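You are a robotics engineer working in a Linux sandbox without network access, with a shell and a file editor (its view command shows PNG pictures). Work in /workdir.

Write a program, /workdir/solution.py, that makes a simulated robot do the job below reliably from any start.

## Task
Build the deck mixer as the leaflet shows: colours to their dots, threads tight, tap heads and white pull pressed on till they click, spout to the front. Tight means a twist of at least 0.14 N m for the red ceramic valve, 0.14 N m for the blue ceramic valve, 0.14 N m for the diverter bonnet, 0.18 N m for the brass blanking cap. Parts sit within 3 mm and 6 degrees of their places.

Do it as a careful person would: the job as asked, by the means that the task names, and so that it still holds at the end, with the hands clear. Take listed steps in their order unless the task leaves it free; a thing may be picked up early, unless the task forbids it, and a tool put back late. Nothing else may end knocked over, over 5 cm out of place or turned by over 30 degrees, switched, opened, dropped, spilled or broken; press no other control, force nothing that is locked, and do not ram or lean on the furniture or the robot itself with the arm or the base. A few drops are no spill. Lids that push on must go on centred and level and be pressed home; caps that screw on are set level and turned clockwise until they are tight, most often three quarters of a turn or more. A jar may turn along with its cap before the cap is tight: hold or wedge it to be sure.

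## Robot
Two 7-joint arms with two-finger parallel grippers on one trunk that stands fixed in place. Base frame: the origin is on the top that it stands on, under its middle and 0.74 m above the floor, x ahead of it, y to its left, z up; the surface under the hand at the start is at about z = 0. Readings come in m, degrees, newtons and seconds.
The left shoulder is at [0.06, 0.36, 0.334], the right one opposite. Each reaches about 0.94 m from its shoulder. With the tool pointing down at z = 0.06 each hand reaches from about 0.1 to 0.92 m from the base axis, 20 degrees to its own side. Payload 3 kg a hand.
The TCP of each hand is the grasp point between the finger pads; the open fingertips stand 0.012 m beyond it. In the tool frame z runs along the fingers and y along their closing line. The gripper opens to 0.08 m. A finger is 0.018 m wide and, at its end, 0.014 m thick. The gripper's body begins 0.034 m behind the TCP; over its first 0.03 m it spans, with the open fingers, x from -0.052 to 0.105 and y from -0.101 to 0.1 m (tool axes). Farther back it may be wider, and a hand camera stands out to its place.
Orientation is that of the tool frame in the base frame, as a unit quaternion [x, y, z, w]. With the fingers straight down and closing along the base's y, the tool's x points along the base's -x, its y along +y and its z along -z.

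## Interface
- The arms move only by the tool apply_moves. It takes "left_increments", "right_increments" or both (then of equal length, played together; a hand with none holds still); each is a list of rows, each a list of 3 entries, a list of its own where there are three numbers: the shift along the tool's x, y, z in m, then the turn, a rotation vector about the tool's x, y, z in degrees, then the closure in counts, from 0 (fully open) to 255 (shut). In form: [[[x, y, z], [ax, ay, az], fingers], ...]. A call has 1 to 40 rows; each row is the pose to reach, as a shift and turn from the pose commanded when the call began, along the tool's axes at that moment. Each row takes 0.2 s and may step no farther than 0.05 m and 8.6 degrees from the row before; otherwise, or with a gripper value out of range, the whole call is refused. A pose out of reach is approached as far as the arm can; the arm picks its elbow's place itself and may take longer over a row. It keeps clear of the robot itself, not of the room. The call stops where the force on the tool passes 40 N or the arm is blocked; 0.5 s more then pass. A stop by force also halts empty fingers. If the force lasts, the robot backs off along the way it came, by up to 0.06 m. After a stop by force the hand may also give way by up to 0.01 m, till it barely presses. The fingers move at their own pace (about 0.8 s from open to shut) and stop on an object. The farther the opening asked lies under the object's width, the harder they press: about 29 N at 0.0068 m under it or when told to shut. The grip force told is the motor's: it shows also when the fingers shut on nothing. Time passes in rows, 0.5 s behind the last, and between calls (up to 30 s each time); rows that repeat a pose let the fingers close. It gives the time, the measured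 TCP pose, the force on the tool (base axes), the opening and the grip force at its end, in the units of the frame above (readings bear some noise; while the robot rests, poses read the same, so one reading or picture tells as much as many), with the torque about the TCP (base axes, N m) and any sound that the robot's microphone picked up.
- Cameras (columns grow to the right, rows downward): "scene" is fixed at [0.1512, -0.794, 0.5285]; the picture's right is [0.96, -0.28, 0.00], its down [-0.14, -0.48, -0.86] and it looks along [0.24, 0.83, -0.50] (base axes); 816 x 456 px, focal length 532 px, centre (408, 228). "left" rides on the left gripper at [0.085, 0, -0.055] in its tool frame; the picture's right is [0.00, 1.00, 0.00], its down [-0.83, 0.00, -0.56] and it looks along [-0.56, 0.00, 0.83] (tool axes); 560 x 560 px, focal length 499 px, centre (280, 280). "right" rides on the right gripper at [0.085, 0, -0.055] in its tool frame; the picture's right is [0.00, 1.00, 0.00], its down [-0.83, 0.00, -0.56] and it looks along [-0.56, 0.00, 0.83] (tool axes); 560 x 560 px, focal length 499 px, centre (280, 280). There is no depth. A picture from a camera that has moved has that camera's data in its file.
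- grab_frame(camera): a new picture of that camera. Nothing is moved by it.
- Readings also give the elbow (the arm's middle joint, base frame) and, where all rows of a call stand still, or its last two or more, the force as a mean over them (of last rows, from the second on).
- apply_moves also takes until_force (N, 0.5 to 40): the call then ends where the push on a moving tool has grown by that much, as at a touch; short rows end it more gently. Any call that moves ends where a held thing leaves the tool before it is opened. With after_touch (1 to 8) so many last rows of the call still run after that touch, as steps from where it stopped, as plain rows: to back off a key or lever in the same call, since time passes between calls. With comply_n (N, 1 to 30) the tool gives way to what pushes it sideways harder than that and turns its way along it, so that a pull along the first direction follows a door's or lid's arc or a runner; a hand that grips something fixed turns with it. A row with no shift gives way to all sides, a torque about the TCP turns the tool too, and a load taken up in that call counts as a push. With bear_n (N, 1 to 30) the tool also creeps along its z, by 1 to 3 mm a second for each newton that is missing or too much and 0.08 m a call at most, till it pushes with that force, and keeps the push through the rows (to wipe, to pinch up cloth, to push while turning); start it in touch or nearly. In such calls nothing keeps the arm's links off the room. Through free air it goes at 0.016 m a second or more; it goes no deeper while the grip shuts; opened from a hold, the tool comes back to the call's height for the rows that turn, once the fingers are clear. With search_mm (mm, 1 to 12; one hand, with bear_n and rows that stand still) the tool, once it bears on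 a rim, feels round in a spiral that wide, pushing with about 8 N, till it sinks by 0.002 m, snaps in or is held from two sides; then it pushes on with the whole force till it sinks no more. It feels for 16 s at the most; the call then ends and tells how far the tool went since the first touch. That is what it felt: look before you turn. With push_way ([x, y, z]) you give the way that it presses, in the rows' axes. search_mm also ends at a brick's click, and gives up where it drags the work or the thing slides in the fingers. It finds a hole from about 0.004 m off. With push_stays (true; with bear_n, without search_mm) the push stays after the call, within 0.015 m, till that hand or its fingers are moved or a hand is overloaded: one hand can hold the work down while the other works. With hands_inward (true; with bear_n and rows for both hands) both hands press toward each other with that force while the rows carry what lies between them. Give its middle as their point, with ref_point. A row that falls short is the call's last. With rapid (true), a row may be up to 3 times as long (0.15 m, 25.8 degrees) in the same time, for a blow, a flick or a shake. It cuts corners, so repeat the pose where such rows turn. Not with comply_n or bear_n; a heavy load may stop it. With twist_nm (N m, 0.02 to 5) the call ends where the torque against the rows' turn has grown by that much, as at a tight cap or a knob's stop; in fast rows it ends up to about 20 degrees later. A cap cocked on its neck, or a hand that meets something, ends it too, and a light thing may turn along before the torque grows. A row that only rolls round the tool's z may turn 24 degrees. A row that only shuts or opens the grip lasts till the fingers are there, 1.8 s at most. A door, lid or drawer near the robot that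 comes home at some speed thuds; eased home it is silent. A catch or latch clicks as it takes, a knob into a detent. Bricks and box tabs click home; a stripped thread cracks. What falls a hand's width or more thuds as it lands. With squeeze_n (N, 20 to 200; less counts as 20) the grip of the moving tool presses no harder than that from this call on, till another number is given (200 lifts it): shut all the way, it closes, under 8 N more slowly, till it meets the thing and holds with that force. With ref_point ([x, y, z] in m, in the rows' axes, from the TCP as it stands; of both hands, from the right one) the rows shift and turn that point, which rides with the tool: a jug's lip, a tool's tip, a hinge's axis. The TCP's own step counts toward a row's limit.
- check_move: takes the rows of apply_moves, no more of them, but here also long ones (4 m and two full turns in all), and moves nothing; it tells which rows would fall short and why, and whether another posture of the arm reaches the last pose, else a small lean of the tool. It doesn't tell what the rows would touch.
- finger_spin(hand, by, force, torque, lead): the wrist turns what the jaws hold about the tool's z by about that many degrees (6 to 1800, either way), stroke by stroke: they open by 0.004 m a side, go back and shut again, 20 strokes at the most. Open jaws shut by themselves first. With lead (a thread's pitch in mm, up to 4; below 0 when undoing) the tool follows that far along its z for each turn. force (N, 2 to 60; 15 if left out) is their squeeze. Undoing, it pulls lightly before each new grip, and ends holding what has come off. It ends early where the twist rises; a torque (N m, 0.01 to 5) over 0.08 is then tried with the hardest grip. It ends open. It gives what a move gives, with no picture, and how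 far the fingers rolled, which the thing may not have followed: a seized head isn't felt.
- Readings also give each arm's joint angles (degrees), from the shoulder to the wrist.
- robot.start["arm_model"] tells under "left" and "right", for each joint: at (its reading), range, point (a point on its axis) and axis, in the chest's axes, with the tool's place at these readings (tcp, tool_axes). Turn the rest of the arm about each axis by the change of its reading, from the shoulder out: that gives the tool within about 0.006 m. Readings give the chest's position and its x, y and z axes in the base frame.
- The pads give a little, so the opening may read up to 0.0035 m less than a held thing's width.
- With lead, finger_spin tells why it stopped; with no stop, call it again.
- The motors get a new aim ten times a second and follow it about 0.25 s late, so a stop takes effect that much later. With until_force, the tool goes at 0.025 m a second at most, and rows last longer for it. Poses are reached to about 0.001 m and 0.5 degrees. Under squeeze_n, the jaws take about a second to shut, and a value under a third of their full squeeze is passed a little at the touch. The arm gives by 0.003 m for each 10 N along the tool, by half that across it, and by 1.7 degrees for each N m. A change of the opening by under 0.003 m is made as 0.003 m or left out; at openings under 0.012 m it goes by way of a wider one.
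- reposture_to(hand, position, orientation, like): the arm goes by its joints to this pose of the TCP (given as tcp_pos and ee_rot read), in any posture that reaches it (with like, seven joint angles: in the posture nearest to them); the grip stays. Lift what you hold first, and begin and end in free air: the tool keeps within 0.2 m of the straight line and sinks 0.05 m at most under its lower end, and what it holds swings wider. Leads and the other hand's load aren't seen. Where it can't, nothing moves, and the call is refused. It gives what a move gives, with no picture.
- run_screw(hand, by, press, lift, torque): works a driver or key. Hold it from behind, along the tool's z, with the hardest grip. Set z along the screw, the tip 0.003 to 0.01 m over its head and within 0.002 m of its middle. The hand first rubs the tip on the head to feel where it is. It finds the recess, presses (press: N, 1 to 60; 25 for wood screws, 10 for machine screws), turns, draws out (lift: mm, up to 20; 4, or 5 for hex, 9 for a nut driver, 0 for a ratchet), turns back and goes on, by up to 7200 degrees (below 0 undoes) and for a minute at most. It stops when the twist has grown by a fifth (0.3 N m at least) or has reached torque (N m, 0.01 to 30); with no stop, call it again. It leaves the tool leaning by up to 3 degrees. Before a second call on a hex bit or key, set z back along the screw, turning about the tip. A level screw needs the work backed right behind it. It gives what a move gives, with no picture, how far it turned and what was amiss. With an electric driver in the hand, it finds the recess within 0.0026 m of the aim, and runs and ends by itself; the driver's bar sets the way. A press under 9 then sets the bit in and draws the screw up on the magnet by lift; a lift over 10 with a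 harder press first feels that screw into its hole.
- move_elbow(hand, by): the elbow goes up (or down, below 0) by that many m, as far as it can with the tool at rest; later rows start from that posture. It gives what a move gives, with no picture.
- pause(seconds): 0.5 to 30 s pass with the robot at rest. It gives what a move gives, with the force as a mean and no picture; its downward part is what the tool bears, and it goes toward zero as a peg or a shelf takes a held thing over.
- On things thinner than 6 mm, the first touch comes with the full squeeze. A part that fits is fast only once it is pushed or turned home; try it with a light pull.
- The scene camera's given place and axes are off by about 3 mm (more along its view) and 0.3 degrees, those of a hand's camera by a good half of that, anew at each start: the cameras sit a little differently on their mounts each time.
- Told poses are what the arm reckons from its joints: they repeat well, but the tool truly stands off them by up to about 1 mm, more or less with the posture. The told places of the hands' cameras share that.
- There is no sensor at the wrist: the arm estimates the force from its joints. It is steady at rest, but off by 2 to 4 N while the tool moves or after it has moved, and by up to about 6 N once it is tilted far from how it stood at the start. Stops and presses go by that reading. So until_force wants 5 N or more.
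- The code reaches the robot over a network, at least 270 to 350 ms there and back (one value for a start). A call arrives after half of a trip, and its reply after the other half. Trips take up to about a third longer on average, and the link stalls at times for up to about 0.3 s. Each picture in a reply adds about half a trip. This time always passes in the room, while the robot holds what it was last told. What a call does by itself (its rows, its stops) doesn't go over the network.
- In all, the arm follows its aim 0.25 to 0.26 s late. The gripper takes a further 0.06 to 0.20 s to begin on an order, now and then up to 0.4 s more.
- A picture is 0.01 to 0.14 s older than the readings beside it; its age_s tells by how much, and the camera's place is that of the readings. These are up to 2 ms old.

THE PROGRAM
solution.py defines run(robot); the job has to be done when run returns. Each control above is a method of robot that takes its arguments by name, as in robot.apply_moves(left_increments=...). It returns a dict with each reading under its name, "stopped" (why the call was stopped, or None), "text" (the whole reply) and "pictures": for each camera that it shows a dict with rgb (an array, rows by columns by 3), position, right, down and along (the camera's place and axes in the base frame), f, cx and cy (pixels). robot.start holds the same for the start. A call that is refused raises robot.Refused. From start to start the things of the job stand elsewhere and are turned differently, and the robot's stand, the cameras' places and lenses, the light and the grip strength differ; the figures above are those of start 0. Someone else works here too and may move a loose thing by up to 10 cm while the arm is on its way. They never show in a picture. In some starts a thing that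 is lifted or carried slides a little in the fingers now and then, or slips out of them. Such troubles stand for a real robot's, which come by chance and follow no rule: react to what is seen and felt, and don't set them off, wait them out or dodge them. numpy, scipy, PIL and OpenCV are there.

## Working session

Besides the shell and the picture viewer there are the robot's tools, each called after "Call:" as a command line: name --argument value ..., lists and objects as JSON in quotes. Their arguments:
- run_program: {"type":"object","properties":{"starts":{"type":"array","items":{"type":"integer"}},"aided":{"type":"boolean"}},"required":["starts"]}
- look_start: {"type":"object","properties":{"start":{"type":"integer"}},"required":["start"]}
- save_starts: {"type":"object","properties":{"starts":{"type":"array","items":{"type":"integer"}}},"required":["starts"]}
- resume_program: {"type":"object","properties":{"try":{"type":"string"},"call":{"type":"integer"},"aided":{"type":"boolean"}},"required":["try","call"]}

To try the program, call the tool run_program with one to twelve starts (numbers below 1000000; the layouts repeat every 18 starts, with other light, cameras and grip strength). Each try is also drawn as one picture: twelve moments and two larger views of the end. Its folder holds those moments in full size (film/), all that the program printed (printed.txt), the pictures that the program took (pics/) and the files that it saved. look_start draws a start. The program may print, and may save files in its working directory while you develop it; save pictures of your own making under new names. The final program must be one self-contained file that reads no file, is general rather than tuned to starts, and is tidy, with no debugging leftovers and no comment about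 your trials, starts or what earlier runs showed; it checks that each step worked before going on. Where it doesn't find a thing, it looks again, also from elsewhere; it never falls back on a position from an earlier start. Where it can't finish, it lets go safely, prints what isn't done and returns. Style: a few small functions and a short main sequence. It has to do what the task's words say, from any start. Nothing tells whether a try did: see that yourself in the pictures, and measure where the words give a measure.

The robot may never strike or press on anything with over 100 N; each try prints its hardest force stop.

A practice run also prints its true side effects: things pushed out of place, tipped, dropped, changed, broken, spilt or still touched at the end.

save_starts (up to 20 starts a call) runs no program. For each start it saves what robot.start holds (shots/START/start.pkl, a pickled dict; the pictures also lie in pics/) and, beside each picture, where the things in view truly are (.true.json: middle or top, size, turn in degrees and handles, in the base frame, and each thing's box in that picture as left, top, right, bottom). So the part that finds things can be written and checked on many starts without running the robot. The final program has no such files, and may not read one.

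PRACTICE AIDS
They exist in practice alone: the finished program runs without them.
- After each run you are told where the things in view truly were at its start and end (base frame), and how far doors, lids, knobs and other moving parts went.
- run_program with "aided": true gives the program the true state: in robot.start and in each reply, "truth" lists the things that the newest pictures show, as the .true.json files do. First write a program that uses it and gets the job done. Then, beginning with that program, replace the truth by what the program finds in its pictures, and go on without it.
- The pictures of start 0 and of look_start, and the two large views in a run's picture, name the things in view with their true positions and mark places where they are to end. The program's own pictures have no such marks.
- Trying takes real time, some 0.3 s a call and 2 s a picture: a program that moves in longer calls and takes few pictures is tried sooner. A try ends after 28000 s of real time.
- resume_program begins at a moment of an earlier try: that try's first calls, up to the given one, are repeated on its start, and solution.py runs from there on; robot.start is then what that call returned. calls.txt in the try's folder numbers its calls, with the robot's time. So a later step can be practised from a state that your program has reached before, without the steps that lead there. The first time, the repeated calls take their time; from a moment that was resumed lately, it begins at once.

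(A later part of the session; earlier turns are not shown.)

Call:
run_program --starts '[108,109,110,111,112,113,115,117,119,121,123,125]' --aided true

```text
start 108: the program ran to its end; ended at 1252 s after 747 calls; force stops 0; side effects: none; picture: runs/025_start108/film.png
truly, at the start (base frame, m): chrome mixer body middle [0.313, -0.037, 0.034], turned -91.0 degrees; black seat seal middle [0.228, 0.186, 0.011], turned 30.0 degrees; chrome shroud middle [0.329, 0.163, 0.025], turned -91.0 degrees; black seat seal middle [0.25, -0.221, 0.011], turned -91.0 degrees; chrome shroud middle [0.325, -0.237, 0.025], turned -91.0 degrees; diverter piston middle [0.413, 0.024, 0.028], turned 55.0 degrees; green check valve middle [0.468, -0.153, 0.018], turned 166.0 degrees; swivel spout middle [0.385, -0.343, 0.068], turned -91.0 degrees; red ceramic valve middle [0.249, -0.286, 0.029], turned -91.0 degrees; red tap head middle [0.33, 0.248, 0.019], turned -91.0 degrees; blue ceramic valve middle [0.214, 0.287, 0.019], turned 116.0 degrees; blue tap head middle [0.248, -0.356, 0.019], turned -91.0 degrees; diverter bonnet middle [0.484, 0.224, 0.014], turned 77.0 degrees; white diverter pull middle [0.415, 0.267, 0.015], turned -91.0 degrees; brass blanking cap middle [0.429, -0.109, 0.017], turned 95.0 degrees; mixer leaflet middle [0.603, -0.093, 0.133], turned -90.0 degrees
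truly, at the end (base frame, m): chrome mixer body middle [0.311, -0.036, 0.034], turned -91.0 degrees; chrome shroud middle [0.296, 0.064, 0.055], turned -121.0 degrees; chrome shroud middle [0.292, -0.135, 0.056], turned -1.0 degrees; diverter piston middle [0.337, -0.001, 0.057], turned 113.0 degrees; swivel spout middle [0.245, -0.035, 0.098], turned -91.0 degrees; red tap head middle [0.296, 0.064, 0.091], turned -151.0 degrees; blue ceramic valve middle [0.293, -0.135, 0.072], turned 39.0 degrees; blue tap head middle [0.293, -0.136, 0.095], turned 57.0 degrees; diverter bonnet middle [0.337, 0.0, 0.052], turned 122.0 degrees; white diverter pull middle [0.337, -0.001, 0.08], turned -77.0 degrees; brass blanking cap middle [0.336, -0.072, 0.053], turned 114.0 degrees; green parts board middle [0.341, -0.036, 0.015], turned -91.0 degrees; mixer leaflet middle [0.603, -0.093, 0.133], turned -90.0 degrees
truly, parts that move: boot dryer key slides from 0 (shut) to 4 (open) mm: -0 at the start, -0 to -0 on the way, -0 at the end
 AFTER {'name': 'white diverter pull', 'centre': [0.337, -0.001, 0.08], 'size': [0.022, 0.022, 0.018], 'yaw': -77.0, 'tilt': 0, 'foot_top_z': [0.071, 0.089]} [ 0.3361 -0.0004  0.    ]
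TIME 1470 cpu 45
TAKE swivel spout [ 0.4343 -0.3439  0.006 ] tilt 3
   plan c21 left [65. 58. -3. 55. -0. 66. 63.] [ 0.4246 -0.3437  0.0966] yaw -1 lean 3 entry 0.000 0.0s
   refine [0.384, -0.342, 0.068] -90.0 3 moved [-0.001   0.0019 -0.    ]
      1192 l apply {'until_force': 10} [ 0.4234 -0.3416  0.0965] yaw -0.7 F [ 1.8 -1.5  0.7] Tz 0.17 w 0.0396 g 0.1  
      1193 l apply {'squeeze_n': 30} [ 0.4234 -0.342   0.0966] yaw -0.7 F [ 1.7 -1.7  0.5] Tz 0.05 w 0.0209 g 28.2  
   held [0.381, -0.342, 0.127] -89.0 4 off [ 0.0461 -0.0016 -0.0277] tilt 3
   plan c14 left [ 60.  -2.  -0. 144.   2.  39.  55.] [ 0.2891 -0.0356  0.1329] yaw -3 lean 1 entry 0.000 0.0s
   held [0.249, -0.035, 0.165] -92.0 1 off [ 0.0465 -0.0019 -0.0263] tilt 0
   note pre [('swivel spout', [0.247, -0.034, 0.13], [0.063, 0.196], -91.0, 1), ('chrome mixer body', [0.311, -0.036, 0.034], [0.006, 0.061], -91.0, 0)]
      1213 l apply {'until_force': 8} [ 0.2901 -0.0348  0.1283] yaw -2.1 F [0.7 0.9 1.8] Tz 0.4 w 0.0209 g 28.3  
   short by -0.0001
      1216 l apply {'bear_n': 8} [ 0.29   -0.035   0.1283] yaw -2.1 F [-0.5  2.   5.8] Tz 0.41 w 0.0209 g 27.8  
   note press 8 [('swivel spout', [0.249, -0.035, 0.101], [0.036, 0.166], -90.0, 1), ('chrome mixer body', [0.311, -0.036, 0.034], [0.006, 0.061], -91.0, 0)]
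      1219 l apply {'bear_n': 14} [ 0.2898 -0.0356  0.1282] yaw -2.1 F [-2.8  3.6 11.3] Tz 0.27 w 0.0209 g 28.2  
   note press 14 [('swivel spout', [0.249, -0.035, 0.101], [0.036, 0.166], -90.0, 0), ('chrome mixer body', [0.311, -0.036, 0.034], [0.006, 0.061], -91.0, 0)]
      1222 l apply {'bear_n': 20} [ 0.2896 -0.0358  0.1281] yaw -2.1 F [-3.8  2.2 16.3] Tz 0.49 w 0.0209 g 27.6  
   note press 20 [('swivel spout', [0.248, -0.035, 0.101], [0.036, 0.165], -90.0, 0), ('chrome mixer body', [0.311, -0.036, 0.033], [0.006, 0.061], -91.0, 0)]
      1224 l apply {'bear_n': 26} [ 0.2902 -0.0361  0.1262] yaw -1.9 F [-4.7  4.5 24.3] Tz 0.25 w 0.0209 g 28.2  
   note press 26 [('swivel spout', [0.249, -0.035, 0.101], [0.036, 0.165], -91.0, 0), ('chrome mixer body', [0.311, -0.036, 0.033], [0.006, 0.061], -91.0, 0)]
   AFTER {'name': 'swivel spout', 'centre': [0.245, -0.035, 0.098], 'size': [0.032, 0.124, 0.129], 'yaw': -91.0, 'tilt': 4, 'foot_top_z': [0.03, 0.167]} [ 0.2935 -0.0357  0.    ]
TIME 1544 cpu 46

start 109: the program ran to its end; ended at 1463 s after 902 calls; force stops 0; side effects: none; picture: runs/025_start109/film.png
truly, at the start (base frame, m): chrome mixer body middle [0.323, -0.082, 0.034], turned -90.0 degrees; black seat seal middle [0.263, -0.267, 0.011], turned -90.0 degrees; chrome shroud middle [0.429, -0.483, 0.019], turned -18.0 degrees; diverter piston middle [0.454, 0.098, 0.028], turned 134.0 degrees; green check valve middle [0.472, -0.029, 0.018], turned 95.0 degrees; swivel spout middle [0.4, -0.386, 0.068], turned -90.0 degrees; red ceramic valve middle [0.264, -0.332, 0.029], turned -90.0 degrees; red tap head middle [0.335, 0.203, 0.019], turned -90.0 degrees; blue tap head middle [0.264, -0.402, 0.019], turned -90.0 degrees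; diverter bonnet middle [0.467, 0.215, 0.014], turned -88.0 degrees; white diverter pull middle [0.417, 0.176, 0.015], turned 40.0 degrees; brass blanking cap middle [0.458, -0.122, 0.017], turned -154.0 degrees; mixer leaflet middle [0.61, -0.095, 0.133], turned -90.0 degrees; green parts board middle [0.352, -0.082, 0.015], turned -90.0 degrees; boot dryer key middle [0.636, 0.64, 0.19], slid to -0.0 (shut 0.0, open 0.004)
truly, at the end (base frame, m): chrome mixer body middle [0.322, -0.082, 0.034], turned -90.0 degrees; chrome shroud middle [0.305, -0.182, 0.055], turned -90.0 degrees; diverter piston middle [0.347, -0.046, 0.057], turned -167.0 degrees; swivel spout middle [0.256, -0.081, 0.098], turned -90.0 degrees; red ceramic valve middle [0.305, 0.018, 0.069], turned 46.0 degrees; red tap head middle [0.305, 0.018, 0.091], turned -147.0 degrees; blue tap head middle [0.306, -0.182, 0.092], turned -30.0 degrees; diverter bonnet middle [0.347, -0.046, 0.053], turned 169.0 degrees; white diverter pull middle [0.347, -0.046, 0.08], turned 54.0 degrees; brass blanking cap middle [0.347, -0.118, 0.053], turned -173.0 degrees; green parts board middle [0.351, -0.082, 0.015], turned -90.0 degrees; mixer leaflet middle [0.61, -0.095, 0.133], turned -90.0 degrees
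truly, parts that move: boot dryer key slides from 0 (shut) to 4 (open) mm: -0 at the start, -0 to -0 on the way, -0 at the end
TER {'name': 'white diverter pull', 'centre': [0.347, -0.046, 0.08], 'size': [0.022, 0.022, 0.018], 'yaw': 54.0, 'tilt': 0, 'foot_top_z': [0.071, 0.089]} [ 0.3465 -0.046   0.    ]
TIME 1756 cpu 66
TAKE swivel spout [ 0.4493 -0.386   0.006 ] tilt 3
   plan c88 right [ -6. -10.   2. 162.   1.  25.  -5.] [ 0.4396 -0.386   0.0966] yaw -0 lean 3 entry 0.000 0.1s
   refine [0.399, -0.387, 0.068] -90.0 3 moved [-0.001 -0.001  0.   ]
      1411 r apply {'until_force': 10} [ 0.438  -0.3872  0.0966] yaw -0.2 F [ 0.7 -0.2 -0.3] Tz 0.11 w 0.0397 g 0.1  
      1413 r apply {'squeeze_n': 30} [ 0.438  -0.3871  0.0967] yaw -0.2 F [0.9 0.6 0.3] Tz 0.09 w 0.0211 g 24.2  
   held [0.397, -0.387, 0.127] -90.0 3 off [ 0.0458  0.0001 -0.0281] tilt 3
   plan c27 right [ 47. -18.   3. 161.   1.  36.  48.] [ 0.2985 -0.0819  0.1336] yaw 0 lean 0 entry 0.000 0.0s
   held [0.259, -0.083, 0.167] -90.0 0 off [ 0.0456 -0.0004 -0.0294] tilt 0
   note pre [('swivel spout', [0.259, -0.081, 0.129], [0.064, 0.194], -90.0, 0), ('chrome mixer body', [0.322, -0.082, 0.034], [0.006, 0.061], -90.0, 0)]
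      1431 r apply {'until_force': 8} [ 0.2982 -0.0818  0.1272] yaw 0.3 F [-0.1 -1.4 -2.6] Tz 0.01 w 0.0211 g 23.2  
   short by -0.0006
      1433 r apply {'bear_n': 8} [ 0.2986 -0.0816  0.1271] yaw 0.2 F [-0.4 -2.5  5.4] Tz 0.09 w 0.0211 g 24.0  
   note press 8 [('swivel spout', [0.259, -0.082, 0.101], [0.036, 0.165], -90.0, 0), ('chrome mixer body', [0.322, -0.082, 0.034], [0.006, 0.061], -90.0, 0)]
      1436 r apply {'bear_n': 14} [ 0.2989 -0.0815  0.127 ] yaw 0.2 F [-2.  -2.3 11.4] Tz 0.15 w 0.0211 g 23.4  
   note press 14 [('swivel spout', [0.259, -0.082, 0.101], [0.036, 0.165], -90.0, 0), ('chrome mixer body', [0.322, -0.082, 0.033], [0.006, 0.061], -90.0, 0)]
      1439 r apply {'bear_n': 20} [ 0.299  -0.0813  0.1269] yaw 0.2 F [-1.3 -5.5 16.7] Tz 0.06 w 0.0211 g 24.1  
   note press 20 [('swivel spout', [0.259, -0.081, 0.101], [0.036, 0.165], -90.0, 0), ('chrome mixer body', [0.322, -0.082, 0.033], [0.006, 0.061], -90.0, 0)]
      1442 r apply {'bear_n': 26} [ 0.2995 -0.0811  0.1251] yaw -0.0 F [-1.4 -6.7 23.5] Tz -0.08 w 0.0211 g 23.9  
   note press 26 [('swivel spout', [0.259, -0.081, 0.101], [0.036, 0.165], -90.0, 0), ('chrome mixer body', [0.322, -0.082, 0.033], [0.006, 0.061], -90.0, 0)]
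   AFTER {'name': 'swivel spout', 'centre': [0.256, -0.081, 0.098], 'size': [0.032, 0.124, 0.129], 'yaw': -90.0, 'tilt': 4, 'foot_top_z': [0.03, 0.167]} [ 0.3045 -0.082   0.    ]
TIME 1828 cpu 66

start 110: the program ran to its end; ended at 1324 s after 752 calls; force stops 0; side effects: none; picture: runs/025_start110/film.png
truly, at the start (base frame, m): chrome mixer body middle [0.314, -0.093, 0.034], turned -89.0 degrees; black seat seal middle [0.275, 0.072, 0.011], turned 17.0 degrees; chrome shroud middle [0.347, 0.103, 0.025], turned -62.0 degrees; black seat seal middle [0.256, -0.279, 0.011], turned -89.0 degrees; chrome shroud middle [0.413, -0.522, 0.019], turned -168.0 degrees; diverter piston middle [0.401, -0.037, 0.028], turned 119.0 degrees; green check valve middle [0.458, -0.149, 0.018], turned 4.0 degrees; swivel spout middle [0.394, -0.397, 0.068], turned -89.0 degrees; red ceramic valve middle [0.234, -0.481, 0.013], turned 69.0 degrees; red tap head middle [0.323, 0.192, 0.019], turned -89.0 degrees; blue tap head middle [0.258, -0.414, 0.019], turned -89.0 degrees; diverter bonnet middle [0.319, 0.266, 0.012], turned 9.0 degrees; white diverter pull middle [0.408, 0.213, 0.015], turned -89.0 degrees; brass blanking cap middle [0.465, -0.269, 0.017], turned 173.0 degrees; mixer leaflet middle [0.618, -0.1, 0.133], turned -90.0 degrees; green parts board middle [0.343, -0.093, 0.015], turned -89.0 degrees
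truly, at the end (base frame, m): chrome mixer body middle [0.311, -0.093, 0.034], turned -89.0 degrees; chrome shroud middle [0.293, 0.006, 0.055], turned -63.0 degrees; chrome shroud middle [0.296, -0.194, 0.055], turned -123.0 degrees; diverter piston middle [0.336, -0.057, 0.057], turned 104.0 degrees; swivel spout middle [0.246, -0.094, 0.098], turned -89.0 degrees; red tap head middle [0.294, 0.007, 0.091], turned -165.0 degrees; blue tap head middle [0.296, -0.193, 0.091], turned 62.0 degrees; diverter bonnet middle [0.336, -0.057, 0.056], turned 115.0 degrees; white diverter pull middle [0.336, -0.057, 0.08], turned -89.0 degrees; brass blanking cap middle [0.337, -0.129, 0.055], turned -178.0 degrees; green parts board middle [0.342, -0.093, 0.015], turned -89.0 degrees; mixer leaflet middle [0.618, -0.1, 0.133], turned -90.0 degrees
truly, parts that move: boot dryer key slides from 0 (shut) to 4 (open) mm: -0 at the start, -0 to -0 on the way, -0 at the end
0, 0)]
   AFTER {'name': 'white diverter pull', 'centre': [0.336, -0.058, 0.08], 'size': [0.022, 0.022, 0.018], 'yaw': -89.0, 'tilt': 0, 'foot_top_z': [0.071, 0.089]} [ 0.3349 -0.0566  0.    ]
TIME 1475 cpu 91
TAKE swivel spout [ 0.4433 -0.3961  0.006 ] tilt 3
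   plan c121 right [ -5. -11.  -0. 163.   1.  25.  -7.] [ 0.4336 -0.3963  0.0966] yaw 1 lean 3 entry 0.000 0.1s
   refine [0.393, -0.397, 0.068] -89.0 3 moved [-0.001  0.     0.   ]
      1268 r apply {'until_force': 10} [ 0.4324 -0.3968  0.0971] yaw 0.6 F [1.9 0.7 1.6] Tz 0.22 w 0.0399 g 0.1  
      1270 r apply {'squeeze_n': 30} [ 0.4325 -0.3966  0.0972] yaw 0.7 F [3.2 1.2 2.2] Tz 0.27 w 0.0211 g 33.3  
   held [0.39, -0.398, 0.128] -89.0 3 off [ 0.0458 -0.0002 -0.0289] tilt 3
   plan c43 right [ 34. -21.  17. 164.  10.  37.  41.] [ 0.2884 -0.0936  0.133 ] yaw 1 lean 0 entry 0.000 0.0s
   held [0.249, -0.095, 0.167] -89.0 0 off [ 0.0455 -0.0001 -0.0285] tilt 1
   note pre [('swivel spout', [0.247, -0.094, 0.129], [0.064, 0.194], -89.0, 0), ('chrome mixer body', [0.311, -0.093, 0.034], [0.006, 0.061], -89.0, 0)]
      1288 r apply {'until_force': 8} [ 0.2881 -0.0931  0.1271] yaw 1.3 F [ 0.4 -0.3 -0.6] Tz 0.28 w 0.0211 g 33.5  
   short by -0.0008
      1291 r apply {'bear_n': 8} [ 0.2884 -0.0928  0.1271] yaw 1.3 F [-0.5 -1.4  4.3] Tz 0.3 w 0.0211 g 32.8  
   note press 8 [('swivel spout', [0.248, -0.094, 0.1], [0.035, 0.165], -89.0, 0), ('chrome mixer body', [0.311, -0.093, 0.034], [0.006, 0.061], -89.0, 0)]
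      1294 r apply {'bear_n': 14} [ 0.2885 -0.0929  0.1271] yaw 1.3 F [-0.2 -0.7  9.9] Tz 0.19 w 0.0211 g 33.0  
   note press 14 [('swivel spout', [0.248, -0.094, 0.1], [0.035, 0.165], -89.0, 0), ('chrome mixer body', [0.311, -0.093, 0.034], [0.006, 0.061], -89.0, 0)]
      1297 r apply {'bear_n': 20} [ 0.2888 -0.0927  0.1271] yaw 1.3 F [-0.1 -2.  18.5] Tz 0.19 w 0.0211 g 33.1  
   note press 20 [('swivel spout', [0.249, -0.094, 0.101], [0.036, 0.165], -89.0, 0), ('chrome mixer body', [0.311, -0.093, 0.033], [0.006, 0.061], -89.0, 0)]
      1300 r apply {'bear_n': 26} [ 0.2891 -0.0926  0.1271] yaw 1.3 F [-2.  -4.3 24.1] Tz 0.22 w 0.0211 g 33.0  
   note press 26 [('swivel spout', [0.249, -0.094, 0.101], [0.036, 0.165], -89.0, 0), ('chrome mixer body', [0.311, -0.093, 0.033], [0.006, 0.061], -89.0, 0)]
   AFTER {'name': 'swivel spout', 'centre': [0.246, -0.094, 0.098], 'size': [0.032, 0.124, 0.129], 'yaw': -89.0, 'tilt': 4, 'foot_top_z': [0.03, 0.167]} [ 0.2935 -0.0933  0.    ]
TIME 1549 cpu 91

start 111: the program ran to its end; ended at 1543 s after 897 calls; force stops 0; side effects: none; picture: runs/025_start111/film.png
truly, at the start (base frame, m): chrome mixer body middle [0.317, -0.195, 0.034], turned -90.0 degrees; black seat seal middle [0.22, -0.046, 0.011], turned -122.0 degrees; chrome shroud middle [0.095, -0.056, 0.019], turned 87.0 degrees; chrome shroud middle [0.502, -0.509, 0.022], turned -84.0 degrees; diverter piston middle [0.465, -0.281, 0.028], turned -125.0 degrees; green check valve middle [0.388, -0.107, 0.018], turned 90.0 degrees; swivel spout middle [0.391, -0.5, 0.068], turned -90.0 degrees; red ceramic valve middle [0.319, -0.579, 0.013], turned 14.0 degrees; red tap head middle [0.33, 0.09, 0.019], turned -90.0 degrees;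 blue ceramic valve middle [0.267, 0.093, 0.019], turned 11.0 degrees; blue tap head middle [0.255, -0.515, 0.019], turned -90.0 degrees; diverter bonnet middle [0.507, 0.205, 0.008], turned 17.0 degrees; white diverter pull middle [0.415, 0.11, 0.015], turned -90.0 degrees; brass blanking cap middle [0.415, -0.415, 0.017], turned -90.0 degrees; mixer leaflet middle [0.61, -0.202, 0.133], turned -90.0 degrees; green parts board middle [0.345, -0.195, 0.015], turned -90.0 degrees
truly, at the end (base frame, m): chrome mixer body middle [0.315, -0.195, 0.034], turned -90.0 degrees; chrome shroud middle [0.297, -0.095, 0.055], turned 147.0 degrees; chrome shroud middle [0.298, -0.295, 0.055], turned -5.0 degrees; diverter piston middle [0.34, -0.16, 0.057], turned -125.0 degrees; swivel spout middle [0.249, -0.195, 0.098], turned -90.0 degrees; red tap head middle [0.298, -0.095, 0.091], turned -33.0 degrees; diverter bonnet middle [0.34, -0.159, 0.053], turned -65.0 degrees; white diverter pull middle [0.34, -0.16, 0.08], turned -45.0 degrees; brass blanking cap middle [0.34, -0.231, 0.055], turned -23.0 degrees; green parts board middle [0.344, -0.195, 0.015], turned -90.0 degrees; mixer leaflet middle [0.61, -0.202, 0.133], turned -90.0 degrees
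90.0, 0)]
   AFTER {'name': 'white diverter pull', 'centre': [0.34, -0.16, 0.08], 'size': [0.022, 0.022, 0.018], 'yaw': -45.0, 'tilt': 0, 'foot_top_z': [0.071, 0.089]} [ 0.3395 -0.159   0.    ]
TIME 1814 cpu 134
TAKE swivel spout [ 0.4403 -0.5     0.006 ] tilt 3
   plan c307 right [  0.  -8. -23. 159.  -5.  26. -18.] [ 0.4306 -0.5     0.0966] yaw -0 lean 3 entry 0.000 0.1s
   refine [0.391, -0.5, 0.068] -90.0 3 moved [0. 0. 0.]
      1493 r apply {'until_force': 10} [ 0.4301 -0.4995  0.0971] yaw 0.1 F [ 1.8 -1.2 -1.9] Tz 0.03 w 0.0394 g 0.0  
      1496 r apply {'squeeze_n': 30} [ 0.4302 -0.4995  0.0973] yaw 0.2 F [ 1.5 -0.9 -1.7] Tz -0.01 w 0.0211 g 25.5  
   held [0.388, -0.5, 0.127] -91.0 3 off [ 0.0461  0.0002 -0.0289] tilt 3
   plan c139 right [-27. -87.  74. 168.  74.  91. -16.] [ 0.2924 -0.1945  0.1333] yaw 1 lean 0 entry 0.000 0.0s
   held [0.251, -0.193, 0.167] -90.0 0 off [ 0.0464  0.002  -0.0293] tilt 0
   note pre [('swivel spout', [0.252, -0.195, 0.129], [0.064, 0.194], -90.0, 0), ('chrome mixer body', [0.315, -0.195, 0.034], [0.006, 0.061], -90.0, 0)]
      1514 r apply {'until_force': 8} [ 0.2924 -0.196   0.1269] yaw 0.6 F [ 0.7  0.7 -1.1] Tz -0.02 w 0.0211 g 24.4  
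   short by -0.0006
      1516 r apply {'bear_n': 8} [ 0.2925 -0.1958  0.1268] yaw 0.6 F [ 1.7 -2.3  4.2] Tz -0.09 w 0.0211 g 24.8  
   note press 8 [('swivel spout', [0.252, -0.195, 0.1], [0.035, 0.166], -90.0, 1), ('chrome mixer body', [0.315, -0.195, 0.034], [0.006, 0.061], -90.0, 0)]
      1519 r apply {'bear_n': 14} [ 0.2931 -0.1959  0.1268] yaw 0.5 F [-1.  -2.2 11.2] Tz -0.1 w 0.0211 g 24.7  
   note press 14 [('swivel spout', [0.252, -0.195, 0.1], [0.035, 0.165], -90.0, 0), ('chrome mixer body', [0.315, -0.195, 0.033], [0.006, 0.061], -90.0, 0)]
      1522 r apply {'bear_n': 20} [ 0.2932 -0.1959  0.1268] yaw 0.5 F [ 1.9 -1.1 19.2] Tz -0.12 w 0.0211 g 24.0  
   note press 20 [('swivel spout', [0.252, -0.195, 0.1], [0.036, 0.165], -90.0, 0), ('chrome mixer body', [0.315, -0.195, 0.033], [0.006, 0.061], -90.0, 0)]
      1525 r apply {'bear_n': 26} [ 0.2934 -0.1958  0.1238] yaw 0.5 F [ 4.1 -1.  21.9] Tz -0.08 w 0.0211 g 24.4  
   note press 26 [('swivel spout', [0.252, -0.196, 0.101], [0.036, 0.165], -89.0, 0), ('chrome mixer body', [0.315, -0.195, 0.033], [0.006, 0.061], -90.0, 0)]
   AFTER {'name': 'swivel spout', 'centre': [0.249, -0.195, 0.098], 'size': [0.032, 0.124, 0.129], 'yaw': -90.0, 'tilt': 4, 'foot_top_z': [0.03, 0.167]} [ 0.2975 -0.195   0.    ]
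TIME 1891 cpu 135

start 112: the program ran to its end; ended at 1395 s after 695 calls; force stops 0; side effects: none; picture: runs/025_start112/film.png
truly, at the start (base frame, m): chrome mixer body middle [0.267, -0.045, 0.034], turned -90.0 degrees; black seat seal middle [0.179, 0.165, 0.011], turned -172.0 degrees; chrome shroud middle [0.264, 0.159, 0.025], turned 33.0 degrees; black seat seal middle [0.205, -0.23, 0.011], turned -90.0 degrees; chrome shroud middle [0.389, -0.282, 0.025], turned 15.0 degrees; diverter piston middle [0.375, -0.101, 0.028], turned -24.0 degrees; green check valve middle [0.405, -0.209, 0.018], turned 37.0 degrees; swivel spout middle [0.341, -0.35, 0.068], turned -90.0 degrees; red ceramic valve middle [0.328, -0.463, 0.013], turned 151.0 degrees; red tap head middle [0.28, 0.24, 0.019], turned -90.0 degrees; blue ceramic valve middle [0.183, 0.301, 0.019], turned 126.0 degrees; blue tap head middle [0.205, -0.365, 0.019], turned -90.0 degrees; diverter bonnet middle [0.447, 0.226, 0.012], turned 116.0 degrees; white diverter pull middle [0.385, 0.24, 0.015], turned -176.0 degrees; brass blanking cap middle [0.365, 0.039, 0.017], turned 42.0 degrees; mixer leaflet middle [0.559, -0.05, 0.133], turned -89.0 degrees
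truly, at the end (base frame, m): chrome mixer body middle [0.266, -0.045, 0.034], turned -90.0 degrees; chrome shroud middle [0.25, 0.055, 0.055], turned -45.0 degrees; chrome shroud middle [0.249, -0.146, 0.055], turned 150.0 degrees; diverter piston middle [0.291, -0.009, 0.057], turned 39.0 degrees; swivel spout middle [0.2, -0.045, 0.098], turned -90.0 degrees; red ceramic valve middle [0.522, 0.393, 0.013], turned 106.0 degrees; red tap head middle [0.25, 0.056, 0.086], turned -163.0 degrees; blue ceramic valve middle [0.366, 0.36, 0.013], turned 90.0 degrees; blue tap head middle [0.249, -0.147, 0.086], turned -80.0 degrees; diverter bonnet middle [0.292, -0.009, 0.052], turned 140.0 degrees; white diverter pull middle [0.291, -0.009, 0.08], turned 95.0 degrees; brass blanking cap middle [0.292, -0.081, 0.057], turned 86.0 degrees; green parts board middle [0.295, -0.045, 0.015], turned -90.0 degrees; mixer leaflet middle [0.559, -0.05, 0.133], turned -89.0 degrees
truly, parts that move: boot dryer key slides from 0 (shut) to 4 (open) mm: -0 at the start, -0 to -0 on the way, -0 at the end
 0.061], -90.0, 0)]
      1376 l apply {'bear_n': 14} [ 0.243  -0.0451  0.1273] yaw 0.0 F [ 0.3  2.2 11.9] Tz 0.37 w 0.021 g 32.4  head pan, tilt: [-13.6, 61.5] | hardest press of base, trunk or arm so far: 39 N | stops so far: 9
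   note press 14 [('swivel spout', [0.203, -0.045, 0.1], [0.034, 0.166], -90.0, 1), ('chrome mixer body', [0.266, -0.045, 0.034], [0.006, 0.061], -90.0, 0)]
      1379 l apply {'bear_n': 20} [ 0.2431 -0.0456  0.1273] yaw 0.0 F [ 0.4  4.1 16.9] Tz 0.35 w 0.021 g 31.9  head pan, tilt: [-13.6, 61.5] | hardest press of base, trunk or arm so far: 39 N | stops so far: 9
   note press 20 [('swivel spout', [0.203, -0.046, 0.1], [0.035, 0.166], -90.0, 1), ('chrome mixer body', [0.266, -0.045, 0.033], [0.006, 0.061], -90.0, 0)]
      1382 l apply {'bear_n': 26} [ 0.2438 -0.0456  0.1271] yaw -0.0 F [-0.6  4.8 23. ] Tz 0.43 w 0.021 g 31.9  head pan, tilt: [-13.6, 61.5] | hardest press of base, trunk or arm so far: 39 N | stops so far: 9
   note press 26 [('swivel spout', [0.203, -0.046, 0.1], [0.035, 0.166], -90.0, 0), ('chrome mixer body', [0.266, -0.045, 0.033], [0.006, 0.061], -90.0, 0)]
      1384 l apply {} [ 0.2437 -0.0455  0.127 ] yaw -0.0 F [ 0.4 -0.6  0.6] Tz 0.35 w 0.0291 g 0.2  head pan, tilt: [-13.6, 61.5] | hardest press of base, trunk or arm so far: 39 N | stops so far: 9
      1387 l apply {} [ 0.2413 -0.0442  0.1833] yaw -0.0 F [ 0.2 -1.3  0.4] Tz 0.06 w 0.0291 g 0.1  head pan, tilt: [-13.6, 61.5] | hardest press of base, trunk or arm so far: 39 N | stops so far: 9
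   AFTER {'name': 'swivel spout', 'centre': [0.2, -0.045, 0.098], 'size': [0.032, 0.124, 0.129], 'yaw': -90.0, 'tilt': 4, 'foot_top_z': [0.03, 0.167]} [ 0.2485 -0.045   0.    ]
TIME 1864 cpu 297
      1388 l apply {} [ 0.2434 -0.0446  0.193 ] yaw 0.5 F [ 0.3 -1.1  0.3] Tz 0.15 w 0.0291 g 0.1  head pan, tilt: [-13.6, 61.5] | hardest press of base, trunk or arm so far: 39 N | stops so far: 9
      1390 l repos {} [0.2746 0.0153 0.2213] yaw 0.1 F [ 1.3  1.1 -0.9] Tz 0.15 w 0.0291 g 0.1  head pan, tilt: [-13.6, 61.5] | hardest press of base, trunk or arm so far: 39 N | stops so far: 9
      1391 l apply {} [0.2737 0.0146 0.2199] yaw -0.1 F [ 1.6  0.3 -0.4] Tz 0.19 w 0.0291 g 0.0  head pan, tilt: [-13.6, 61.5] | hardest press of base, trunk or arm so far: 39 N | stops so far: 9
      1394 l apply {} [0.1826 0.0156 0.2021] yaw -0.2 F [ 0.2 -0.6  0.5] Tz 0.31 w 0.0291 g 0.1  head pan, tilt: [-13.6, 61.5] | hardest press of base, trunk or arm so far: 39 N | stops so far: 9

start 113: the program ran to its end; ended at 1374 s after 774 calls; force stops 0; side effects: none; picture: runs/025_start113/film.png
truly, at the start (base frame, m): chrome mixer body middle [0.316, 0.005, 0.034], turned -90.0 degrees; black seat seal middle [0.279, 0.209, 0.011], turned 57.0 degrees; chrome shroud middle [0.178, 0.221, 0.019], turned -13.0 degrees; black seat seal middle [0.255, -0.18, 0.011], turned -90.0 degrees; chrome shroud middle [0.44, -0.425, 0.019], turned 71.0 degrees; diverter piston middle [0.43, 0.124, 0.028], turned -109.0 degrees; green check valve middle [0.407, -0.106, 0.018], turned 81.0 degrees; swivel spout middle [0.391, -0.3, 0.068], turned -90.0 degrees; red ceramic valve middle [0.252, -0.389, 0.013], turned -111.0 degrees; red tap head middle [0.33, 0.29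, 0.019], turned -90.0 degrees; blue ceramic valve middle [0.182, 0.3, 0.013], turned -100.0 degrees; blue tap head middle [0.255, -0.315, 0.019], turned -90.0 degrees; diverter bonnet middle [0.384, 0.436, 0.008], turned -112.0 degrees; white diverter pull middle [0.415, 0.31, 0.015], turned -90.0 degrees; brass blanking cap middle [0.453, -0.005, 0.017], turned -75.0 degrees; mixer leaflet middle [0.605, 0.001, 0.133], turned -91.0 degrees
truly, at the end (base frame, m): chrome mixer body middle [0.313, 0.004, 0.034], turned -90.0 degrees; chrome shroud middle [0.296, 0.104, 0.056], turned -117.0 degrees; chrome shroud middle [0.296, -0.096, 0.056], turned 120.0 degrees; diverter piston middle [0.339, 0.041, 0.057], turned -57.0 degrees; swivel spout middle [0.247, 0.005, 0.098], turned -90.0 degrees; red tap head middle [0.297, 0.105, 0.095], turned -119.0 degrees; blue tap head middle [0.297, -0.096, 0.095], turned 29.0 degrees; diverter bonnet middle [0.339, 0.04, 0.054], turned -160.0 degrees; white diverter pull middle [0.339, 0.041, 0.08], turned -133.0 degrees; brass blanking cap middle [0.339, -0.032, 0.054], turned 147.0 degrees; green parts board middle [0.344, 0.005, 0.015], turned -90.0 degrees; mixer leaflet middle [0.605, 0.001, 0.133], turned -91.0 degrees
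 0.004, 0.033], [0.006, 0.061], -90.0, 0)]
   AFTER {'name': 'white diverter pull', 'centre': [0.339, 0.041, 0.08], 'size': [0.022, 0.022, 0.018], 'yaw': -133.0, 'tilt': 0, 'foot_top_z': [0.071, 0.089]} [0.3375 0.04   0.    ]
TIME 1556 cpu 91
TAKE swivel spout [ 0.4403 -0.3     0.006 ] tilt 3
   plan c30 right [  8. -11.   2. 163.  -0.  25.  10.] [ 0.4306 -0.3     0.0966] yaw -0 lean 3 entry 0.000 0.0s
   refine [0.39, -0.3, 0.068] -90.0 3 moved [-0.001  0.     0.   ]
      1304 r apply {'until_force': 10} [ 0.429  -0.2999  0.0968] yaw -0.0 F [ 0.4 -1.   3.4] Tz 0.12 w 0.0395 g 0.1  
      1306 r apply {'squeeze_n': 30} [ 0.429  -0.3     0.0969] yaw -0.0 F [-1.  -0.4  3.4] Tz 0.13 w 0.0209 g 31.5  
   held [0.388, -0.3, 0.128] -90.0 4 off [ 0.0458  0.0003 -0.0289] tilt 3
   plan c11 right [ 54.  -6.   4. 149.   2.  37.  56.] [0.2898 0.0038 0.1323] yaw -0 lean 1 entry 0.000 0.0s
   held [0.25, 0.003, 0.166] -90.0 0 off [ 0.0467 -0.     -0.0277] tilt 0
   note pre [('swivel spout', [0.25, 0.004, 0.131], [0.066, 0.196], -90.0, 0), ('chrome mixer body', [0.313, 0.004, 0.034], [0.006, 0.061], -90.0, 0)]
      1325 r apply {'until_force': 8} [0.2896 0.0044 0.1268] yaw -0.0 F [ 1.2 -2.   3.4] Tz 0.17 w 0.0209 g 30.9  
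   short by -0.0006
      1328 r apply {'bear_n': 8} [0.2897 0.0045 0.1268] yaw -0.0 F [-1.  -2.1  6.6] Tz 0.06 w 0.0209 g 31.1  
   note press 8 [('swivel spout', [0.25, 0.004, 0.1], [0.035, 0.166], -90.0, 0), ('chrome mixer body', [0.313, 0.004, 0.034], [0.006, 0.061], -90.0, 0)]
      1330 r apply {'bear_n': 14} [0.2899 0.0047 0.1268] yaw 0.1 F [-1.9 -3.5 11.7] Tz 0.09 w 0.0209 g 31.0  
   note press 14 [('swivel spout', [0.25, 0.004, 0.1], [0.036, 0.165], -90.0, 0), ('chrome mixer body', [0.313, 0.004, 0.034], [0.006, 0.061], -90.0, 0)]
      1334 r apply {'bear_n': 20} [0.2901 0.0049 0.1268] yaw 0.1 F [-0.7 -4.1 17.1] Tz 0.19 w 0.0209 g 31.2  
   note press 20 [('swivel spout', [0.25, 0.005, 0.1], [0.036, 0.165], -90.0, 0), ('chrome mixer body', [0.313, 0.004, 0.033], [0.006, 0.061], -90.0, 0)]
      1337 r apply {'bear_n': 26} [0.2904 0.005  0.1265] yaw 0.1 F [-1.8 -5.9 22.4] Tz 0.18 w 0.0209 g 30.6  
   note press 26 [('swivel spout', [0.25, 0.005, 0.101], [0.036, 0.165], -90.0, 0), ('chrome mixer body', [0.313, 0.004, 0.033], [0.006, 0.061], -90.0, 0)]
   AFTER {'name': 'swivel spout', 'centre': [0.247, 0.005, 0.098], 'size': [0.032, 0.124, 0.129], 'yaw': -90.0, 'tilt': 4, 'foot_top_z': [0.03, 0.167]} [0.2955 0.004  0.    ]
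TIME 1623 cpu 92

start 115: the program ran to its end; ended at 1514 s after 880 calls; force stops 0; side effects: none; picture: runs/025_start115/film.png
truly, at the start (base frame, m): chrome mixer body middle [0.316, -0.045, 0.034], turned -90.0 degrees; black seat seal middle [0.255, 0.165, 0.011], turned 176.0 degrees; chrome shroud middle [0.185, 0.196, 0.022], turned -180.0 degrees; black seat seal middle [0.255, -0.23, 0.011], turned -90.0 degrees; chrome shroud middle [0.33, -0.245, 0.025], turned -90.0 degrees; diverter piston middle [0.399, -0.171, 0.028], turned -7.0 degrees; green check valve middle [0.482, 0.042, 0.018], turned -158.0 degrees; swivel spout middle [0.391, -0.35, 0.068], turned -90.0 degrees; red ceramic valve middle [0.298, -0.421, 0.013], turned -97.0 degrees; red tap head middle [0.33, 0.24, 0.019], turned -90.0 degrees; blue ceramic valve middle [0.265, 0.227, 0.019], turned 172.0 degrees; blue tap head middle [0.255, -0.365, 0.019], turned -90.0 degrees; diverter bonnet middle [0.468, 0.227, 0.014], turned -81.0 degrees; white diverter pull middle [0.415, 0.26, 0.015], turned -90.0 degrees; brass blanking cap middle [0.403, 0.059, 0.017], turned -39.0 degrees; mixer leaflet middle [0.617, -0.067, 0.133], turned -90.0 degrees
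truly, at the end (base frame, m): chrome mixer body middle [0.314, -0.047, 0.034], turned -90.0 degrees; chrome shroud middle [0.297, 0.054, 0.057], turned 74.0 degrees; chrome shroud middle [0.296, -0.147, 0.055], turned 0.0 degrees; diverter piston middle [0.339, -0.011, 0.057], turned 69.0 degrees; swivel spout middle [0.248, -0.046, 0.098], turned -90.0 degrees; red tap head middle [0.298, 0.053, 0.095], turned -166.0 degrees; blue tap head middle [0.297, -0.147, 0.091], turned 105.0 degrees; diverter bonnet middle [0.34, -0.011, 0.052], turned -69.0 degrees; white diverter pull middle [0.339, -0.011, 0.08], turned -91.0 degrees; brass blanking cap middle [0.339, -0.083, 0.053], turned 118.0 degrees; green parts board middle [0.344, -0.046, 0.015], turned -90.0 degrees; mixer leaflet middle [0.617, -0.067, 0.133], turned -90.0 degrees
061], -90.0, 0)]
   AFTER {'name': 'white diverter pull', 'centre': [0.339, -0.011, 0.08], 'size': [0.022, 0.022, 0.018], 'yaw': -91.0, 'tilt': 0, 'foot_top_z': [0.071, 0.089]} [ 0.3385 -0.01    0.    ]
TIME 1781 cpu 98
TAKE swivel spout [ 0.4403 -0.35    0.006 ] tilt 3
   plan c22 left [65. 62. -4. 48.  0. 69. 63.] [ 0.4306 -0.35    0.0966] yaw -0 lean 3 entry 0.000 0.0s
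   refine [0.39, -0.351, 0.068] -90.0 3 moved [-0.001 -0.001  0.   ]
      1454 l apply {'until_force': 10} [ 0.4294 -0.3513  0.0971] yaw -0.5 F [-1.8  2.   1.2] Tz -0.1 w 0.0397 g 0.1  
      1456 l apply {'squeeze_n': 30} [ 0.4294 -0.3509  0.0971] yaw -0.4 F [0.  2.3 1. ] Tz -0.07 w 0.021 g 30.8  
   held [0.388, -0.352, 0.128] -90.0 3 off [ 0.0451  0.0001 -0.0298] tilt 3
   plan c14 left [ 62.  -1.  -2. 143.   0.  38.  60.] [ 0.2908 -0.0457  0.132 ] yaw 0 lean 0 entry 0.000 0.0s
   held [0.25, -0.046, 0.165] -90.0 0 off [ 0.0465  0.     -0.0269] tilt 0
   note pre [('swivel spout', [0.25, -0.046, 0.13], [0.066, 0.195], -90.0, 0), ('chrome mixer body', [0.314, -0.046, 0.034], [0.006, 0.061], -90.0, 0)]
      1476 l apply {'until_force': 8} [ 0.2916 -0.0454  0.1279] yaw 0.5 F [-1.1 -0.2 -1.3] Tz 0.11 w 0.021 g 30.9  
   short by -0.0006
      1478 l apply {'bear_n': 8} [ 0.2917 -0.0456  0.127 ] yaw 0.5 F [0.4 2.  4.3] Tz 0.13 w 0.021 g 31.5  
   note press 8 [('swivel spout', [0.251, -0.046, 0.101], [0.036, 0.165], -90.0, 0), ('chrome mixer body', [0.314, -0.046, 0.034], [0.006, 0.061], -90.0, 0)]
      1481 l apply {'bear_n': 14} [ 0.2918 -0.0457  0.1269] yaw 0.5 F [-1.5  3.5 11.7] Tz 0.08 w 0.021 g 31.0  
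   note press 14 [('swivel spout', [0.252, -0.046, 0.101], [0.036, 0.165], -90.0, 0), ('chrome mixer body', [0.314, -0.047, 0.033], [0.006, 0.061], -90.0, 0)]
      1484 l apply {'bear_n': 20} [ 0.2918 -0.0458  0.1269] yaw 0.5 F [-2.1  6.3 17. ] Tz 0.13 w 0.021 g 31.3  
   note press 20 [('swivel spout', [0.252, -0.046, 0.101], [0.036, 0.165], -90.0, 0), ('chrome mixer body', [0.314, -0.047, 0.033], [0.006, 0.061], -90.0, 0)]
      1487 l apply {'bear_n': 26} [ 0.2919 -0.046   0.1269] yaw 0.5 F [-3.9  8.7 24.3] Tz 0.11 w 0.021 g 30.9  
   note press 26 [('swivel spout', [0.252, -0.047, 0.101], [0.036, 0.165], -90.0, 0), ('chrome mixer body', [0.314, -0.047, 0.033], [0.006, 0.061], -90.0, 0)]
   AFTER {'name': 'swivel spout', 'centre': [0.248, -0.046, 0.098], 'size': [0.032, 0.124, 0.129], 'yaw': -90.0, 'tilt': 4, 'foot_top_z': [0.03, 0.167]} [ 0.2965 -0.046   0.    ]
TIME 1851 cpu 99

start 117: the program ran to its end; ended at 1742 s after 971 calls; force stops 0; side effects: none; picture: runs/025_start117/film.png
truly, at the start (base frame, m): chrome mixer body middle [0.317, -0.195, 0.034], turned -90.0 degrees; black seat seal middle [0.208, -0.594, 0.005], turned 119.0 degrees; chrome shroud middle [0.399, -0.615, 0.019], turned 93.0 degrees; diverter piston middle [0.441, -0.169, 0.028], turned -158.0 degrees; green check valve middle [0.426, -0.288, 0.018], turned 92.0 degrees; swivel spout middle [0.391, -0.5, 0.068], turned -90.0 degrees; red ceramic valve middle [0.31, -0.57, 0.012], turned -5.0 degrees; red tap head middle [0.33, 0.09, 0.019], turned -90.0 degrees; blue tap head middle [0.255, -0.515, 0.019], turned -90.0 degrees; diverter bonnet middle [0.5, 0.053, 0.011], turned 55.0 degrees; white diverter pull middle [0.4, 0.12, 0.015], turned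 -124.0 degrees; brass blanking cap middle [0.424, -0.243, 0.017], turned 82.0 degrees; mixer leaflet middle [0.606, -0.224, 0.133], turned -92.0 degrees; green parts board middle [0.345, -0.195, 0.015], turned -90.0 degrees
truly, at the end (base frame, m): chrome mixer body middle [0.315, -0.194, 0.034], turned -90.0 degrees; chrome shroud middle [0.298, -0.095, 0.055], turned 95.0 degrees; chrome shroud middle [0.298, -0.293, 0.055], turned -146.0 degrees; diverter piston middle [0.341, -0.159, 0.057], turned -128.0 degrees; swivel spout middle [0.249, -0.194, 0.098], turned -90.0 degrees; red tap head middle [0.298, -0.094, 0.091], turned -60.0 degrees; blue tap head middle [0.298, -0.294, 0.092], turned 30.0 degrees; diverter bonnet middle [0.34, -0.158, 0.052], turned 106.0 degrees; white diverter pull middle [0.341, -0.159, 0.08], turned -140.0 degrees; brass blanking cap middle [0.34, -0.23, 0.053], turned 95.0 degrees; green parts board middle [0.344, -0.195, 0.015], turned -90.0 degrees; mixer leaflet middle [0.606, -0.224, 0.133], turned -92.0 degrees
  AFTER {'name': 'white diverter pull', 'centre': [0.341, -0.159, 0.08], 'size': [0.022, 0.022, 0.018], 'yaw': -140.0, 'tilt': 0, 'foot_top_z': [0.071, 0.089]} [ 0.3395 -0.158   0.    ]
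TIME 2027 cpu 134
TAKE swivel spout [ 0.4403 -0.5     0.006 ] tilt 3
   plan c299 right [-19.  -7.  -2. 159.   2.  25. -23.] [ 0.4306 -0.5     0.0966] yaw -0 lean 3 entry 0.000 0.1s
   refine [0.391, -0.5, 0.068] -90.0 3 moved [0. 0. 0.]
      1687 r apply {'until_force': 10} [ 0.4306 -0.4997  0.0971] yaw 0.0 F [ 0.8  0.8 -0.3] Tz 0.21 w 0.0394 g 0.0  
      1689 r apply {'squeeze_n': 30} [ 0.4306 -0.4998  0.0973] yaw 0.0 F [ 0.8  0.7 -0.1] Tz 0.21 w 0.0211 g 30.9  
   held [0.388, -0.5, 0.126] -90.0 4 off [ 0.0455  0.0001 -0.0283] tilt 3
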